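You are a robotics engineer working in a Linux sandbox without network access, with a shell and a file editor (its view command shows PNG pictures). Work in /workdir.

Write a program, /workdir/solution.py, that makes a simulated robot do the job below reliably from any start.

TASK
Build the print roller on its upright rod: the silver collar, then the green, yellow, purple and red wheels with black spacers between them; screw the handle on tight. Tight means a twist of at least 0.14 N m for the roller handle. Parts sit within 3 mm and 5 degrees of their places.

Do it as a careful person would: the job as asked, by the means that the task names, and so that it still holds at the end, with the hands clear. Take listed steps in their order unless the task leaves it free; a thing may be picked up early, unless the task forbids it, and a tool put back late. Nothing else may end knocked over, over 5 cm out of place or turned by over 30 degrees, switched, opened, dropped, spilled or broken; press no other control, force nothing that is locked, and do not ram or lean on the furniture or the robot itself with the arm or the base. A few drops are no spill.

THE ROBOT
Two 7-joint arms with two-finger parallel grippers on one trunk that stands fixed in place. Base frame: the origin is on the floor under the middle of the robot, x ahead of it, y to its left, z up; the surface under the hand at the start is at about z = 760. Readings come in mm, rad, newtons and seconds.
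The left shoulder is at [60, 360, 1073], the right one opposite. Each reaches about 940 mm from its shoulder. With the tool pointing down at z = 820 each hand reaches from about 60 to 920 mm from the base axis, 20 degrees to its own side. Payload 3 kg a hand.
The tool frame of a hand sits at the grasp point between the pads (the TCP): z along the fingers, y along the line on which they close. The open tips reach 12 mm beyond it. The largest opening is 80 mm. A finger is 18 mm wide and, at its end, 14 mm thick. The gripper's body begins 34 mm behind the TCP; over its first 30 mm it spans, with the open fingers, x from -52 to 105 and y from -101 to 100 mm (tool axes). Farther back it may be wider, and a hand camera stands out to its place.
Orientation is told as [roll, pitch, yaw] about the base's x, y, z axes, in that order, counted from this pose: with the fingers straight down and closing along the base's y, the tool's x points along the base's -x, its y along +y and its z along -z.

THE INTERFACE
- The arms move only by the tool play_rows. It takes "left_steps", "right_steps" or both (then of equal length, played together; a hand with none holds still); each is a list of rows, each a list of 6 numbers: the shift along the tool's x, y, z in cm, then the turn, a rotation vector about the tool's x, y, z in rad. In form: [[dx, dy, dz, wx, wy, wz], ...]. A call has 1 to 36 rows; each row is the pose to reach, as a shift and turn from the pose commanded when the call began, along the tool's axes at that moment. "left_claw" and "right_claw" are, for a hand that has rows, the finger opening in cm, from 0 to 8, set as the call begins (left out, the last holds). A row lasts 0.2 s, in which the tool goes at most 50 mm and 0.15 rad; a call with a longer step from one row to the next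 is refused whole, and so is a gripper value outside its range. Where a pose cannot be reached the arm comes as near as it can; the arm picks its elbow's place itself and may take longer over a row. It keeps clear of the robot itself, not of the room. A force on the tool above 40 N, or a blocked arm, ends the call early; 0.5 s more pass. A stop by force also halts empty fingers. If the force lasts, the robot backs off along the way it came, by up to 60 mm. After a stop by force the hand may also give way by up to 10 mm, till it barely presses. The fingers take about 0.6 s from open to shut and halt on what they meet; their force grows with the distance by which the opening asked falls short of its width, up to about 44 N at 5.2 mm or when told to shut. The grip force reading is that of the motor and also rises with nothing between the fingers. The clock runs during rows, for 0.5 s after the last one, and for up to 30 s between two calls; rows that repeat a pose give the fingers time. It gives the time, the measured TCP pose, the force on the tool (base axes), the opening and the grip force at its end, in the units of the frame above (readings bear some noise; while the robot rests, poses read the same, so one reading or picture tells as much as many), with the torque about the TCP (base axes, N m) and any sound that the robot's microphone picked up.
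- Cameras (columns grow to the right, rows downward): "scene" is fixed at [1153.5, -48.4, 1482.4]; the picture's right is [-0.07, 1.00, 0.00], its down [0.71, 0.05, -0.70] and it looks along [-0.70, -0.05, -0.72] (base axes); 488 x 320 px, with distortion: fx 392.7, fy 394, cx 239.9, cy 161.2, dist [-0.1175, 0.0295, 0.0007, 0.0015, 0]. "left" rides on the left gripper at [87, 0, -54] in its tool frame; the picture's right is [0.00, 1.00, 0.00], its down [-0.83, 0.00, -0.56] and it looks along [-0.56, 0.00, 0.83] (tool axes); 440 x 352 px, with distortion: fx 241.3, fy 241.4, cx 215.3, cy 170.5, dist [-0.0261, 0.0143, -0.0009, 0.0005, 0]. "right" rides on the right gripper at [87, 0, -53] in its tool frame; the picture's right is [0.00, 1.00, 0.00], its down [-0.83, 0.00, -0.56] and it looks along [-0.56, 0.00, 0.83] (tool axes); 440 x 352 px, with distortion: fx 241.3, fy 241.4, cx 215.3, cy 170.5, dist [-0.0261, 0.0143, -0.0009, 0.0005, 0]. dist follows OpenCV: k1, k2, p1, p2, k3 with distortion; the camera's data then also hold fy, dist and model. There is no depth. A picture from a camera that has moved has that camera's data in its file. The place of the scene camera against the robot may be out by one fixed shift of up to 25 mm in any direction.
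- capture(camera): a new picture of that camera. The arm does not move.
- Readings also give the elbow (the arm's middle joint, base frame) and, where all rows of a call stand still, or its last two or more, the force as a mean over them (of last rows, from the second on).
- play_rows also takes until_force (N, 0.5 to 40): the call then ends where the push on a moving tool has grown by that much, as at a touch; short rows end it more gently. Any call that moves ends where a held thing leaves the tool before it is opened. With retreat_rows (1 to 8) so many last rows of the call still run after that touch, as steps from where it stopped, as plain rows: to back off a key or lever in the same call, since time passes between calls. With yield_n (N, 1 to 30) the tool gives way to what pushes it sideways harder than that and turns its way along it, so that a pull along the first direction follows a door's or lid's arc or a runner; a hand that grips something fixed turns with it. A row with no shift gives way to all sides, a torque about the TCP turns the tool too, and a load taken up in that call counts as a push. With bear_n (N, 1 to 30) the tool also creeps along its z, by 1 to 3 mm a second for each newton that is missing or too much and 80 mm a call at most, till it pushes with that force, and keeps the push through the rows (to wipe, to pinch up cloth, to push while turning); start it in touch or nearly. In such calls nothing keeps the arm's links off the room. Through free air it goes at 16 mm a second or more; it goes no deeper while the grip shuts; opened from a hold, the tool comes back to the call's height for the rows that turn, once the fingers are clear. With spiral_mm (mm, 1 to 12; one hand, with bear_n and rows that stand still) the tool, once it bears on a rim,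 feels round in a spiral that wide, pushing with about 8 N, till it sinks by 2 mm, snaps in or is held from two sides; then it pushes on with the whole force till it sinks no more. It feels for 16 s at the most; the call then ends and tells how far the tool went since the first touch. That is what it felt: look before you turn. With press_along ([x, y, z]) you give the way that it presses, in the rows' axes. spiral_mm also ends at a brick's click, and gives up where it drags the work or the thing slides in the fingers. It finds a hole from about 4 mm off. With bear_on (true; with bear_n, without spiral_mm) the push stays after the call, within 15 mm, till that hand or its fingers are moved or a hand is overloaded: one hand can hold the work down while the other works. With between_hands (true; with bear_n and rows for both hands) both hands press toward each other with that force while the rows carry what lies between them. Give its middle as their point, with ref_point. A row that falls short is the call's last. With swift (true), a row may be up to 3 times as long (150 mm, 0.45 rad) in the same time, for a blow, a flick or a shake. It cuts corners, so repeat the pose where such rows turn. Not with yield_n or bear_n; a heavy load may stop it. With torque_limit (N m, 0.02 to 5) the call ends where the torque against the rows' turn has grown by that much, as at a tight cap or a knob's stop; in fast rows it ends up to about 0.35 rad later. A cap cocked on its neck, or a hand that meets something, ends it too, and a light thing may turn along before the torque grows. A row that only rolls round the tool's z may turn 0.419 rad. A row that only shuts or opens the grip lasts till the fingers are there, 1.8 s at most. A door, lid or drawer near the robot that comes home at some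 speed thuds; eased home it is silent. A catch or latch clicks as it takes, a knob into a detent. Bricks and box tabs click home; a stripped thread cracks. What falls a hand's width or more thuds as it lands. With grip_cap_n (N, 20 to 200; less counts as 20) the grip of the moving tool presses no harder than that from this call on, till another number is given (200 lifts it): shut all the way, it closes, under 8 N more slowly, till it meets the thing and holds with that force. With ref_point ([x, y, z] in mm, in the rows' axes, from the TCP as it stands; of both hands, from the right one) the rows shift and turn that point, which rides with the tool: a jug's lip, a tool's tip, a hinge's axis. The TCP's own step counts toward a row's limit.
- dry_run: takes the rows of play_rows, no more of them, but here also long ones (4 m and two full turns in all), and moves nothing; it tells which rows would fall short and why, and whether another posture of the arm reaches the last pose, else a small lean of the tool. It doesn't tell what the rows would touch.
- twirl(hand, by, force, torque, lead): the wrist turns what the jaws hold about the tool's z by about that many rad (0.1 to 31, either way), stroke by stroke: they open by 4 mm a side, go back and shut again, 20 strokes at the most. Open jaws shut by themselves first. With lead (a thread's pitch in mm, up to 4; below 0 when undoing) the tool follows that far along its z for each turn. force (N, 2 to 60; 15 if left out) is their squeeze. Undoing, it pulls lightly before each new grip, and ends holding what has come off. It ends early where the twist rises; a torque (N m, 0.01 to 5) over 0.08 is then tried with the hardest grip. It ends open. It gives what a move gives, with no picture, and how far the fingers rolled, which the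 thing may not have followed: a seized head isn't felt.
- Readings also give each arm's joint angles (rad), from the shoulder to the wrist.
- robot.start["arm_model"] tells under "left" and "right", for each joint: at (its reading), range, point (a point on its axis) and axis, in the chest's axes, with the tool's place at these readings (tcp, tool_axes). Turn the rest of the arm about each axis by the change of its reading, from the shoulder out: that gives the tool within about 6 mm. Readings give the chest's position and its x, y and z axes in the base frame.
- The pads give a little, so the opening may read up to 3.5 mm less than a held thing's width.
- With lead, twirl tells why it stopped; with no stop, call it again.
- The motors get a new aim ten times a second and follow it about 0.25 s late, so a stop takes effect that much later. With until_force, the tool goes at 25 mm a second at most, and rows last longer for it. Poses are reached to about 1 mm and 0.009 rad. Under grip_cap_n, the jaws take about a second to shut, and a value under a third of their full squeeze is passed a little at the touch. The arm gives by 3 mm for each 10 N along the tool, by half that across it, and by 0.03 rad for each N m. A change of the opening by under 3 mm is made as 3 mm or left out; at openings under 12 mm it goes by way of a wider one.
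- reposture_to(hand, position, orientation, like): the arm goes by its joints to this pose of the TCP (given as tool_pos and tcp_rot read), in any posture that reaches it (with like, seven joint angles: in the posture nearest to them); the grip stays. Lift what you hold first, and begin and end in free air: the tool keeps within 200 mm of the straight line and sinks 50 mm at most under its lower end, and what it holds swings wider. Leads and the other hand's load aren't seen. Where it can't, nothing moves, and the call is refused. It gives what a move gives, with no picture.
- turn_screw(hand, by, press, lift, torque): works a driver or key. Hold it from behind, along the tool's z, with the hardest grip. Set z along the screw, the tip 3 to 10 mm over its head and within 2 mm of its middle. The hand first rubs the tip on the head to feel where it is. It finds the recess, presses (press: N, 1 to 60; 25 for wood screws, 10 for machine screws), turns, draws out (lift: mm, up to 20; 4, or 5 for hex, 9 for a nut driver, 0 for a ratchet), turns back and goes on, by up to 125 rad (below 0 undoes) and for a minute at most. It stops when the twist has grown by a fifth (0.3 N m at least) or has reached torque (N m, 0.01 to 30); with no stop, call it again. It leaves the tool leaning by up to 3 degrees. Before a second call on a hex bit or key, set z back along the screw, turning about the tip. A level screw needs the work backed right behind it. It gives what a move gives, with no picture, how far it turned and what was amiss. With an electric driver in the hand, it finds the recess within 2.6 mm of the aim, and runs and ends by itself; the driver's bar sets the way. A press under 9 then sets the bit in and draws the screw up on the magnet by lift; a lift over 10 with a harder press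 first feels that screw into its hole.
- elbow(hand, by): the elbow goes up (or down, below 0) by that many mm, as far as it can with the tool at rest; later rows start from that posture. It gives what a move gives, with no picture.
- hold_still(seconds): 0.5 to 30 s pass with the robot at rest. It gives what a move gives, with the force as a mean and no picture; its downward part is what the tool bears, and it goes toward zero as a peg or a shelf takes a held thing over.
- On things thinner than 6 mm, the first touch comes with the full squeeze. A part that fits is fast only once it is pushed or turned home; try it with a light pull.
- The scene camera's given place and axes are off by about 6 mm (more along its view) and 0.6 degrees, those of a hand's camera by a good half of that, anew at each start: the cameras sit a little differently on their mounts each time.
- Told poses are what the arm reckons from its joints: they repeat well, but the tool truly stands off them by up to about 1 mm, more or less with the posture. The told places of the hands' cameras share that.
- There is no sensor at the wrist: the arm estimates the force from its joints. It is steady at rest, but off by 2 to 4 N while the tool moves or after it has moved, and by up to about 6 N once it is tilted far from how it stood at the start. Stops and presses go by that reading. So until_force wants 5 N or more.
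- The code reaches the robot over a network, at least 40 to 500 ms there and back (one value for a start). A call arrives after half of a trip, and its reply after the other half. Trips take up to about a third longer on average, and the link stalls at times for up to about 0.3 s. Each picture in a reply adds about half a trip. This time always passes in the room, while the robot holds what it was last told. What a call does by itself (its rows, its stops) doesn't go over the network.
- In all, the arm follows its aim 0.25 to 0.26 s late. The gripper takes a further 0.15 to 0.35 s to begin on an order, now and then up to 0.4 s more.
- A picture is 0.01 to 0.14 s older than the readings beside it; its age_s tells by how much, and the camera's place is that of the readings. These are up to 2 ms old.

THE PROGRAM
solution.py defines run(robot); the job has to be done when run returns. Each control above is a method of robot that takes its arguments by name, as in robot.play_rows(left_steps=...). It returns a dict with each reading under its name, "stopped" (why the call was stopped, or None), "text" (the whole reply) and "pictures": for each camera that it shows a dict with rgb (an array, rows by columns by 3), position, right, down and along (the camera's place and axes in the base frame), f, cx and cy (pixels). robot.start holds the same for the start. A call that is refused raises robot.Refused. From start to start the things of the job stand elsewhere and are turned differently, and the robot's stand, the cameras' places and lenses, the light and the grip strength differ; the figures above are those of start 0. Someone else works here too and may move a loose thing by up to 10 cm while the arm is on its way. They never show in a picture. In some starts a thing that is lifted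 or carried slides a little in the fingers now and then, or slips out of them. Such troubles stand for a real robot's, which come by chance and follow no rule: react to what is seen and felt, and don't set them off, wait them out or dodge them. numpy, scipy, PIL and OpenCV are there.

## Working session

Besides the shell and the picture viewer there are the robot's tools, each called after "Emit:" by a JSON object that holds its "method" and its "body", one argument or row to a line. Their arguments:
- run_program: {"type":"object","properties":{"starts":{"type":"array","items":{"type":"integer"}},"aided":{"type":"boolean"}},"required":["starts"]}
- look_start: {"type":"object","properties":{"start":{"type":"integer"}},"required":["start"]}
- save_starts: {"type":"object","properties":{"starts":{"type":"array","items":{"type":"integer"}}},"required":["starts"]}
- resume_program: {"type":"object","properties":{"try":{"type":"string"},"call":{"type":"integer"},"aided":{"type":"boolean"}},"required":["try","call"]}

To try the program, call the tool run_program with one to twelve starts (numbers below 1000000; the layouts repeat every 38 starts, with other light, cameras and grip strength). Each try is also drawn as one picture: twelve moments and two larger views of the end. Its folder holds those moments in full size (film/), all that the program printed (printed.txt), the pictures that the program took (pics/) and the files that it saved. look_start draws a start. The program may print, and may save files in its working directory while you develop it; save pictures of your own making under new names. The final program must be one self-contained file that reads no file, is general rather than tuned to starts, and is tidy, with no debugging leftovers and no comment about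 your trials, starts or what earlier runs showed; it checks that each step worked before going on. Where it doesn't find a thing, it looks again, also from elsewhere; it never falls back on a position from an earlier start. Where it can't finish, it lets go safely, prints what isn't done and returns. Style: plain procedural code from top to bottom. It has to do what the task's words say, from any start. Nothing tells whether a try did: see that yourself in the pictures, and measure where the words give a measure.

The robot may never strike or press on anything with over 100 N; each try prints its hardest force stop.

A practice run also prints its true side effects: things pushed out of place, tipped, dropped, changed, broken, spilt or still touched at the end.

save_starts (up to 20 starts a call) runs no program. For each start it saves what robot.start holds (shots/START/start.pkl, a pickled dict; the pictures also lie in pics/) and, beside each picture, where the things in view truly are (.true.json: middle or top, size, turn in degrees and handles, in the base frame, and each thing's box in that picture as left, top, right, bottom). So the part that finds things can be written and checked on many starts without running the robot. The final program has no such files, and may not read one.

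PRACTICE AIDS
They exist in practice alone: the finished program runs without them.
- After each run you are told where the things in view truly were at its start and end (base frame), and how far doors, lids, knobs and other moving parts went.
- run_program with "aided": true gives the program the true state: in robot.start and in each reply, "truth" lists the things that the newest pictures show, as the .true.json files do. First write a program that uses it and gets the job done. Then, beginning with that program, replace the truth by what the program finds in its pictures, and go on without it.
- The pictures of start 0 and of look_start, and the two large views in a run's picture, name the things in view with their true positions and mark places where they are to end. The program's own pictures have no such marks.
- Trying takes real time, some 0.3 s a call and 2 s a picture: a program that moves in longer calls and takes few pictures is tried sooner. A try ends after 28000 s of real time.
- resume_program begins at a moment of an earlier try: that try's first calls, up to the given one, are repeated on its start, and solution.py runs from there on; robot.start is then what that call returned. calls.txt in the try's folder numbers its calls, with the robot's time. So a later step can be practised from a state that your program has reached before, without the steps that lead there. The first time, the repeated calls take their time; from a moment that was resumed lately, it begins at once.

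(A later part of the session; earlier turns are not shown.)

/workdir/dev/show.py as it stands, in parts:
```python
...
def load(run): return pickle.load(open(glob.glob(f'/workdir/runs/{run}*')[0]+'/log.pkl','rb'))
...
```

```bash
cd /workdir && sed -n 40,85p runs/029_start42/dbg.txt | cut -c1-220; sed -n 149,200p runs/029_start42/dbg.txt | cut -c1-220; python3 - <<'E'
import pickle,numpy as np
L=pickle.load(open('/workdir/runs/029_start42/log.pkl','rb'))
st=pickle.loads(L[0]['state'])
print(st['arms']['right']['range'])
for i,l in enumerate(L[:32]):
    r=l['read']
    print(i,l['n'],l['cam'][0],l['tag'][:25],r['right_tool_pos'],r['right_joint angles'],r['right_elbow'],r['left_tool_pos'],r['left_elbow'])
E
```

```text
 #29 pic9 right put_on_rod<add
ROD True [645.1, 0.0, 972.0] err [0.1, 0.0, 0.0] tilt 0
HELD collar True [-6.4, -0.2, 7.9] pitch 44 tilt 14 err [-0.6, 0.3, 0.8] tilt 13
  #30 t81 r put_on_rod<add [644.2, -0.6, 999.0] [0.0, 0.77, -2.83] F [-0.7, -1.5, -2.7] Tz 0.14 -0.11 gap 36.0  
  #31 t82 r settle<put_on_rod<add [644.0, -0.6, 993.3] [0.0, 0.77, -2.83] F [0.5, -0.5, -0.2] Tz 0.17 -0.09 gap 36.0  
  #32 t87 r slide<put_on_rod<add [645.0, -0.2, 886.7] [0.0, 0.77, -2.83] F [-0.6, -1.3, -0.3] Tz 0.25 -0.15 gap 36.0  
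  #33 t89 r set_jaws<withdraw<put_on_rod [644.9, -0.3, 886.6] [-0.01, 0.78, -2.83] F [-0.4, -1.0, -0.4] Tz 0.16 -0.17 gap 58.0  
  #34 t90 r slide<withdraw<put_on_rod [645.2, 0.5, 1012.2] [-0.01, 0.78, -2.83] F [0.3, -0.1, -1.2] Tz 0.04 -0.05 gap 58.0  
  #35 t92 r look_from<tops_the_stack<add [598.4, -14.5, 998.2] [0.01, 0.52, -2.83] F [0.0, 0.2, 0.0] Tz 0.15 0.02 gap 80.0  
 #36 pic10 right look_from<tops_the_stack<add
TOP collar ([645.7, -0.2, 849.1], 'err [0.7, -0.2, 5.1] tilt 0')
GRIP green right [644.56, -199.6, 785.14, 3.56, 0.75] clear 12.0 score 0.85 [0.0, 0.0, 1.0] err [-0.4, 0.4, 0.0] tilt 0
  #37 t96 r hover_over<take<add [644.4, -199.6, 828.8] [-0.0, 0.75, -2.73] F [1.3, -1.6, -1.0] Tz 0.26 -0.08 gap 73.0  
 #38 pic11 right hover_over<take<add
PARTS g0.84(645,-200) r0.84(640,117) s0.80(516,129) s0.76(499,-260) y0.75(630,272) s0.74(555,-84) p0.69(645,-110) h0.58(551,-20)
GRIP green right [644.93, -200.03, 785.36, 3.56, 0.75] clear 12.0 score 0.84 [0.0, 0.0, 1.0] err [-0.1, -0.0, 0.2] tilt 0
  #39 t98 r settle<pinch<take [645.3, -199.3, 810.8] [-0.0, 0.75, -2.73] F [-0.1, -0.4, -0.7] Tz 0.1 0.0 gap 73.0  
  #40 t100 r slide<pinch<take [644.1, -200.6, 785.0] [-0.0, 0.75, -2.73] F [0.1, 0.1, 1.0] Tz 0.07 -0.04 gap 73.0  
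  #41 t102 r set_jaws<pinch<take [644.2, -201.0, 785.1] [-0.0, 0.75, -2.72] F [-0.3, 0.0, 0.4] Tz 0.0 -0.02 gap 52.2  
  #42 t103 r slide<pinch<take [644.3, -200.7, 825.3] [-0.0, 0.75, -2.72] F [-0.1, -0.4, -0.9] Tz 0.1 0.01 gap 52.2  
 #43 pic12 right pinch<take<add
HELD green True [-2.4, -0.4, 5.3] pitch 43 tilt 1 err [-0.2, 0.4, -0.2] tilt 1
  #44 t107 r put_on_rod<add [599.4, -14.0, 997.2] [0.0, 0.52, -2.83] F [0.5, -0.6, 0.5] Tz 0.04 0.17 gap 52.2  
 #45 pic13 right put_on_rod<add
ROD True [645.4, 0.1, 972.0] err [0.4, 0.1, 0.0] tilt 0
HELD green True [-2.7, -0.0, 4.9] pitch 43 tilt 13 err [0.6, 0.0, 0.6] tilt 13
  #46 t109 r put_on_rod<add [644.2, -0.5, 999.8] [-0.0, 0.75, -2.84] F [-0.3, -1.4, -2.7] Tz 0.09 0.11 gap 52.2  
  #47 t110 r settle<put_on_rod<add [644.0, -0.3, 993.0] [0.0, 0.76, -2.83] F [0.3, 0.3, -0.3] Tz 0.1 0.06 gap 52.2  
  #48 t114 r slide<put_on_rod<add [644.5, -0.4, 887.4] [0.0, 0.76, -2.83] F [-1.6, -1.4, -1.0] Tz 0.17 0.0 gap 52.2  
  #49 t116 r set_jaws<withdraw<put_on_rod [644.5, -0.4, 887.5] [0.0, 0.76, -2.83] F [-1.5, -1.5, -0.7] Tz 0.19 0.02 gap 74.2  
  #50 t117 r slide<withdraw<put_on_rod [644.0, -0.7, 1011.7] [0.0, 0.76, -2.82] F [-0.9, -0.7, -2.0] Tz 0.02 0.02 gap 74.2  
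  #51 t119 r look_from<tops_the_stack<add [599.3, -13.8, 997.9] [-0.0, 0.53, -2.83] F [0.0, -1.1, -1.2] Tz 0.17 0.02 gap 80.0  
 #52 pic14 right look_from<tops_the_stack<add
TOP green ([645.2, 0.1, 865.3], 'err [0.2, 0.1, 6.3] tilt 0')
GRIP spacer right [498.95, -259.64, 785.12, 3.14, 0.52] clear 14.8 score 0.76 [0.0, 0.0, 1.0] err [-0.0, 1.4, 0.0] tilt 0
  #53 t124 r hover_over<take<add [498.6, -259.5, 830.4] [-0.0, 0.53, 3.14] F [-0.5, -0.8, -0.1] Tz 0.14 0.16 gap 48.0  
 #54 pic15 right hover_over<take<add
PARTS r0.84(640,117) s0.80(516,129) s0.76(499,-261) y0.75(630,272) s0.74(555,-84) p0.69(645,-110) h0.58(551,-20)
GRIP spacer right [498.61, -261.12, 785.23, 3.14, 0.52] clear 16.0 score 0.76 [0.0, 0.0, 1.0] err [-0.4, -0.1, 0.1] tilt 0
  #55 t127 r settle<pinch<take [498.2, -261.6, 810.7] [0.0, 0.52, -3.14] F [-0.8, -0.5, -0.1] Tz 0.13 -0.03 gap 48.0  
  #56 t129 r slide<pinch<take [498.7, -260.7, 785.3] [0.01, 0.52, -3.13] F [0.8, -0.8, 0.7] Tz 0.17 -0.09 gap 48.0  
  #57 t131 r set_jaws<pinch<take [498.7, -260.7, 785.4] [0.01, 0.52, -3.13] F [0.8, -0.8, 0.6] Tz 0.17 -0.1 gap 26.4  
  #58 t132 r slide<pinch<take [498.8, -260.7, 825.4] [0.0, 0.52, -3.14] F [-0.4, 0.4, -1.6] Tz 0.09 -0.07 gap 26.4  
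 #59 pic16 right pinch<take<add
HELD spacer True [-5.7, 0.3, 10.2] pitch 31 tilt 1 err [-0.1, -0.1, -0.3] tilt 0
  #60 t135 r put_on_rod<add [564.5, -97.5, 1019.5] [-0.01, 0.53, -2.94] F [-0.6, 0.1, -1.9] Tz 0.13 -0.02 gap 26.4  
REST [526.32, -230.6, 786.96, 3.17, 0.58]
  #88 t157 r set_down<put_on_rod<add [590.6, -46.8, 1029.9] [-0.02, 0.6, -2.88] F [0.0, -1.8, -1.2] Tz 0.14 -0.01 gap 26.4  
SHORT right [526.32, -230.6, 806.96, 3.17, 0.58] [590.6, -46.8, 1029.9, 3.41, 0.6]
  #89 t168 r slide<set_down<put_on_rod [591.9, -46.6, 787.7] [-0.02, 0.6, -2.89] F [0.6, -2.3, -1.3] Tz 0.32 0.07 gap 26.3 STOP stopped in row 21 (right hand): the force on the tool changed by as much as was asked; the c
  #90 t169 r set_jaws<withdraw<set_down [591.9, -46.6, 787.7] [-0.02, 0.6, -2.89] F [0.7, -2.3, -1.3] Tz 0.33 0.08 gap 48.3  
  #91 t170 r slide<withdraw<set_down [591.3, -45.9, 833.5] [-0.02, 0.6, -2.89] F [0.8, -0.2, -2.4] Tz 0.16 0.08 gap 48.3  
GRIP spacer left [516.37, 129.03, 785.1, -3.42, 0.52] clear 14.5 score 0.80 [0.0, 0.0, 1.0] err [-1.6, 2.0, 0.0] tilt 0
  #92 t178 r park<make_ready<hover_over [479.5, -450.4, 1082.0] [0.0, 0.52, 2.69] F [-0.1, -0.5, -1.3] Tz 0.08 -0.06 gap 48.3  
  #93 t186 r park<make_ready<hover_over [480.2, -449.9, 1082.1] [0.0, 0.53, 2.69] F [-0.2, 0.5, -1.0] Tz 0.13 0.06 gap 48.3  
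  #94 t189 l hover_over<take<add [516.9, 128.5, 830.4] [0.0, 0.52, 2.86] F [-0.8, 0.3, 1.5] Tz 0.03 0.09 gap 48.0  
 #95 pic27 left hover_over<take<add
PARTS r0.78(638,114) y0.75(630,272) s0.74(555,-84) s0.74(517,127) p0.69(645,-110) s0.60(592,-46) h0.58(551,-20)
GRIP spacer left [516.99, 126.52, 785.08, -3.42, 0.52] clear 14.2 score 0.74 [0.0, 0.0, 1.0] err [-1.0, -0.5, -0.0] tilt 0
  #96 t195 l settle<pinch<take [517.1, 126.7, 810.0] [0.0, 0.52, 2.86] F [1.3, 1.7, -0.4] Tz -0.19 0.16 gap 48.0  
  #97 t197 l slide<pinch<take [516.3, 127.5, 785.3] [0.0, 0.52, 2.86] F [1.6, 0.3, 1.6] Tz 0.15 0.21 gap 48.0  
  #98 t198 l set_jaws<pinch<take [516.0, 127.0, 785.3] [-0.0, 0.52, 2.86] F [-0.4, -0.4, 2.1] Tz 0.06 0.21 gap 26.6  
  #99 t199 l slide<pinch<take [517.3, 127.5, 825.1] [-0.0, 0.52, 2.86] F [0.2, 1.4, 0.3] Tz -0.14 0.15 gap 26.6  
 #100 pic28 left pinch<take<add
HELD spacer True [-5.6, 1.2, 10.1] pitch 31 tilt 2 err [-0.8, 0.3, -1.4] tilt 0
  #101 t203 l put_on_rod<add [598.4, 14.7, 993.1] [0.0, 0.52, 2.84] F [1.2, 2.4, 0.4] Tz -0.05 0.16 gap 26.6  
 #102 pic29 left put_on_rod<add
ROD True [644.2, -0.4, 972.0] err [-0.8, -0.4, 0.0] tilt 0
HELD spacer True [-6.0, 1.0, 10.5] pitch 31 tilt 2 err [0.2, -0.3, -0.0] tilt 0
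  #103 t204 l put_on_rod<add [644.1, 0.3, 1001.2] [0.0, 0.52, 2.84] F [1.0, 0.3, 1.6] Tz -0.05 0.18 gap 26.6  
  #104 t205 l settle<put_on_rod<add [644.0, 0.5, 994.8] [0.0, 0.52, 2.84] F [0.1, 0.1, 2.3] Tz 0.19 0.16 gap 26.6  
  #105 t208 l slide<put_on_rod<add [644.0, 0.5, 945.0] [0.0, 0.52, 2.84] F [-0.2, 0.8, 2.2] Tz 0.01 0.16 gap 26.6  
  #106 t210 l set_jaws<withdraw<put_on_rod [644.2, 0.5, 945.2] [0.0, 0.52, 2.83] F [1.7, 0.0, 2.0] Tz 0.02 0.16 gap 48.6  
  #107 t211 l slide<withdraw<put_on_rod [644.3, 0.8, 1011.7] [-0.0, 0.52, 2.83] F [-0.9, -0.9, 0.9] Tz -0.03 0.11 gap 48.6  
  #108 t212 l look_from<tops_the_stack<add [598.8, 14.1, 999.0] [0.0, 0.52, 2.83] F [0.3, 0.4, 1.6] Tz -0.06 0.22 gap 79.6  
 #109 pic30 left look_from<tops_the_stack<add
TOP spacer ([645.1, 2.2, 878.8], 'err [0.1, 2.2, 4.8] tilt 0')
GRIP yellow left [630.31, 272.07, 785.1, -3.0, 0.52] clear 14.5 score 0.75 [0.0, 0.0, 1.0] err [1.3, -0.9, 0.0] tilt 0
  #110 t216 l hover_over<take<add [629.6, 272.0, 829.8] [0.0, 0.52, -3.0] F [1.9, 1.3, 1.2] Tz 0.02 0.13 gap 72.6  
 #111 pic31 left hover_over<take<add
PARTS r0.78(638,114) y0.76(628,273) s0.74(555,-84) p0.69(645,-110) s0.60(592,-46) h0.58(551,-20)
GRIP yellow left [628.07, 272.57, 785.06, -3.0, 0.52] clear 14.0 score 0.76 [0.0, 0.0, 1.0] err [-0.9, -0.4, -0.0] tilt 0
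  #112 t219 l settle<pinch<take [628.1, 272.7, 809.9] [0.0, 0.52, -3.0] F [2.1, 1.7, 2.2] Tz -0.02 0.16 gap 72.6  
  #113 t220 l slide<pinch<take [628.0, 272.1, 785.3] [0.0, 0.52, -3.0] F [-0.6, 0.6, 0.9] Tz 0.05 0.18 gap 72.6  
  #114 t222 l set_jaws<pinch<take [627.9, 272.4, 785.3] [-0.0, 0.53, -3.0] F [0.7, -0.3, 2.6] Tz 0.09 0.16 gap 51.5  
  #115 t223 l slide<pinch<take [628.2, 273.4, 824.4] [-0.0, 0.53, -3.0] F [0.7, 3.1, 1.6] Tz -0.15 0.15 gap 51.5  
 #116 pic32 left pinch<take<add
HELD yellow True [-2.7, 1.9, 5.5] pitch 31 tilt 1 err [-1.1, -0.4, -0.7] tilt 0
  #117 t228 l put_on_rod<add [597.0, 13.9, 998.4] [-0.0, 0.52, 2.83] F [0.6, 0.9, 0.9] Tz -0.01 0.19 gap 51.5  
 #118 pic33 left put_on_rod<add
ROD True [644.4, -0.4, 972.0] err [-0.6, -0.4, 0.0] tilt 0
HELD yellow True [-2.6, 0.4, 5.9] pitch 31 tilt 1 err [-0.5, -0.7, 0.0] tilt 1
  #119 t231 l put_on_rod<add [644.0, 0.6, 1000.9] [-0.0, 0.52, 2.83] F [1.0, 1.2, -1.5] Tz -0.12 0.24 gap 51.5  
  #120 t232 l settle<put_on_rod<add [643.7, -0.4, 995.0] [0.01, 0.52, 2.83] F [1.2, 1.6, 2.5] Tz 0.11 0.24 gap 51.5  
  #121 t233 l settle<put_on_rod<add [643.9, 0.0, 994.5] [-0.0, 0.53, 2.83] F [-1.0, -0.3, 0.6] Tz 0.17 0.23 gap 51.5  
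  #122 t236 l slide<put_on_rod<add [643.8, -0.1, 939.9] [0.0, 0.53, 2.83] F [2.0, 0.9, 3.5] Tz 0.13 0.23 gap 51.5  
  #123 t237 l set_jaws<withdraw<put_on_rod [643.9, 0.1, 940.3] [0.0, 0.53, 2.83] F [1.3, 0.4, 2.4] Tz 0.15 0.24 gap 73.5  
  #124 t238 l slide<withdraw<put_on_rod [644.2, 0.1, 1012.6] [-0.0, 0.53, 2.83] F [0.8, 1.1, -0.3] Tz 0.06 0.21 gap 73.5  
[[-2.86234, 2.86234], [-1.72788, 1.72788], [-2.86234, 2.86234], [0.10472, 3.03687], [-2.86234, 2.86234], [-0.57596, 3.12414], [-3.64774, 2.07694]]
0 5 l look_from<survey [480.7, -450.1, 1081.8] [0.201, -0.62, -0.422, 2.745, -0.73, 0.559, -2.356] [-53.1, -418.0, 1374.2] [552.2, 201.9, 1121.8] [33.1, 364.9, 1398.1]
1 8 r look_from<survey [552.2, -201.6, 1122.5] [0.637, -0.351, -0.302, 2.459, -0.457, 0.557, -2.531] [47.1, -400.1, 1396.7] [480.0, 450.0, 1083.6] [-47.1, 362.9, 1381.0]
2 11 l look_from<survey [479.2, -450.6, 1082.0] [0.202, -0.625, -0.426, 2.751, -0.74, 0.56, -2.347] [-54.9, -417.9, 1372.8] [600.6, 16.2, 997.4] [192.9, 296.0, 1365.1]
3 13 l look_from<survey [479.1, -450.5, 1082.0] [0.202, -0.625, -0.426, 2.749, -0.74, 0.56, -2.347] [-54.9, -417.9, 1372.8] [509.0, 102.5, 1011.9] [86.0, 334.1, 1397.0]
4 15 l look_from<survey [479.3, -450.7, 1081.8] [0.202, -0.625, -0.426, 2.751, -0.74, 0.559, -2.347] [-54.9, -417.9, 1372.8] [506.6, 293.7, 1012.0] [28.9, 356.1, 1398.0]
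5 18 r look_from<survey [508.7, -102.0, 1013.5] [0.668, -0.148, -0.192, 2.574, -0.607, 0.239, -2.367] [96.0, -351.8, 1396.9] [479.0, 449.6, 1082.7] [-46.0, 356.0, 1381.9]
6 20 r look_from<survey [506.8, -295.1, 1010.6] [0.382, -0.349, -0.318, 2.759, -0.785, 0.269, -2.251] [38.0, -397.0, 1397.0] [479.2, 449.8, 1082.5] [-46.0, 356.0, 1381.9]
7 22 r hover_over<take<add [535.6, -192.5, 830.2] [-0.091, 0.347, 0.377, 2.361, -2.85, 0.309, -0.377] [242.0, -346.0, 1343.9] [479.4, 449.7, 1082.5] [-46.0, 356.0, 1381.9]
8 27 r pinch<take<add [534.4, -195.9, 824.4] [-0.284, 0.391, 0.545, 2.377, -2.82, 0.349, -0.476] [250.1, -371.0, 1337.8] [479.4, 449.7, 1082.4] [-46.0, 356.0, 1381.9]
9 29 r put_on_rod<add [599.0, -14.3, 993.8] [-0.548, 0.522, 1.171, 2.098, -1.21, 0.578, -2.037] [258.0, -390.9, 1331.0] [478.9, 450.1, 1082.6] [-46.0, 356.0, 1381.9]
10 36 r look_from<tops_the_stack< [598.4, -14.5, 998.2] [-0.534, 0.485, 1.154, 2.101, -1.166, 0.565, -2.054] [251.0, -384.9, 1337.0] [479.1, 449.8, 1082.5] [-46.0, 356.0, 1381.9]
11 38 r hover_over<take<add [644.4, -199.6, 828.8] [-0.82, 0.937, 0.958, 2.077, -2.391, 0.326, -1.569] [302.0, -521.2, 1221.9] [479.1, 449.8, 1082.5] [-46.0, 356.0, 1381.9]
12 43 r pinch<take<add [644.3, -200.7, 825.3] [-0.815, 0.942, 0.949, 2.072, -2.398, 0.318, -1.569] [303.1, -521.0, 1220.1] [479.3, 449.7, 1082.5] [-46.0, 356.0, 1381.9]
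13 45 r put_on_rod<add [599.4, -14.0, 997.2] [-0.489, 0.45, 1.096, 2.103, -1.127, 0.529, -2.066] [246.0, -375.8, 1341.0] [479.2, 449.8, 1082.5] [-46.0, 356.0, 1381.9]
14 52 r look_from<tops_the_stack< [599.3, -13.8, 997.9] [-0.471, 0.431, 1.072, 2.108, -1.1, 0.504, -2.082] [242.0, -371.9, 1344.0] [479.1, 449.8, 1082.4] [-46.0, 356.0, 1381.9]
15 54 r hover_over<take<add [498.6, -259.5, 830.4] [-2.639, -0.288, 2.819, 2.389, -2.653, 0.042, -0.271] [217.0, -304.0, 1354.1] [479.0, 449.3, 1082.8] [-47.2, 356.1, 1382.0]
16 59 r pinch<take<add [498.8, -260.7, 825.4] [-2.555, -0.319, 2.761, 2.363, -2.793, 0.023, -0.103] [220.1, -290.1, 1349.0] [479.3, 449.8, 1082.4] [-46.1, 357.0, 1382.0]
17 61 r put_on_rod<add [564.5, -97.5, 1019.5] [-1.908, -0.389, 2.279, 1.798, -2.852, -0.572, 0.082] [175.0, -220.9, 1345.0] [479.1, 450.4, 1082.9] [-46.9, 357.0, 1381.9]
18 64 r put_on_rod<add [571.1, -84.7, 1021.0] [-1.915, -0.419, 2.286, 1.758, -2.824, -0.578, 0.072] [178.8, -213.0, 1339.8] [479.1, 450.1, 1083.0] [-46.9, 357.0, 1381.9]
19 67 r put_on_rod<add [575.9, -75.4, 1021.4] [-1.955, -0.424, 2.344, 1.728, -2.85, -0.571, 0.089] [183.0, -213.1, 1337.1] [479.1, 450.1, 1082.9] [-46.9, 357.0, 1381.9]
20 69 r put_on_rod<add [574.9, -75.0, 1023.4] [-1.936, -0.422, 2.33, 1.733, -2.861, -0.567, 0.101] [181.0, -212.0, 1337.9] [479.1, 450.1, 1083.0] [-46.9, 357.0, 1381.9]
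21 71 r put_on_rod<add [574.9, -75.1, 1029.7] [-1.915, -0.419, 2.311, 1.728, -2.873, -0.574, 0.11] [177.9, -212.0, 1338.8] [479.1, 450.1, 1083.0] [-46.9, 357.0, 1381.9]
22 74 r put_on_rod<add [578.0, -68.3, 1029.4] [-1.929, -0.431, 2.323, 1.71, -2.852, -0.572, 0.094] [180.8, -210.1, 1337.1] [479.1, 450.1, 1083.0] [-46.9, 357.0, 1381.9]
23 77 r put_on_rod<add [581.1, -61.8, 1029.2] [-1.943, -0.442, 2.337, 1.693, -2.833, -0.572, 0.079] [183.1, -208.1, 1334.0] [479.1, 450.0, 1083.0] [-46.9, 357.0, 1381.9]
24 80 r put_on_rod<add [584.8, -56.7, 1030.3] [-1.939, -0.461, 2.332, 1.669, -2.827, -0.578, 0.084] [185.0, -203.1, 1331.1] [479.1, 450.1, 1083.0] [-46.9, 357.0, 1381.9]
25 83 r put_on_rod<add [586.5, -52.6, 1029.0] [-1.95, -0.464, 2.342, 1.663, -2.813, -0.571, 0.068] [186.1, -202.9, 1330.0] [479.1, 450.1, 1083.0] [-46.9, 357.0, 1381.9]
26 86 r put_on_rod<add [588.4, -49.2, 1029.7] [-1.983, -0.463, 2.388, 1.646, -2.84, -0.574, 0.084] [189.9, -204.0, 1329.1] [479.0, 449.9, 1083.1] [-46.9, 357.0, 1381.9]
27 95 l hover_over<take<add [480.3, -450.2, 1082.1] [-0.017, -0.588, -0.204, 2.77, -0.517, 0.485, -2.503] [-49.0, -375.1, 1381.1] [516.9, 128.5, 830.4] [248.1, 313.9, 1335.8]
28 100 l pinch<take<add [480.5, -450.1, 1081.9] [-0.017, -0.588, -0.204, 2.77, -0.517, 0.485, -2.503] [-48.0, -375.0, 1381.0] [517.3, 127.5, 825.1] [251.1, 313.0, 1333.9]
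29 102 l put_on_rod<add [480.3, -450.3, 1082.1] [-0.017, -0.588, -0.204, 2.77, -0.517, 0.485, -2.503] [-48.9, -375.3, 1380.9] [598.4, 14.7, 993.1] [190.0, 290.0, 1363.9]
30 109 l look_from<tops_the_stack< [479.9, -449.8, 1082.1] [-0.016, -0.59, -0.204, 2.77, -0.517, 0.485, -2.503] [-48.9, -375.3, 1380.9] [598.8, 14.1, 999.0] [189.9, 294.1, 1364.8]
31 111 l hover_over<take<add [479.9, -450.3, 1082.1] [-0.016, -0.59, -0.204, 2.77, -0.517, 0.485, -2.503] [-48.9, -375.3, 1380.9] [629.6, 272.0, 829.8] [275.8, 282.1, 1305.1]
```

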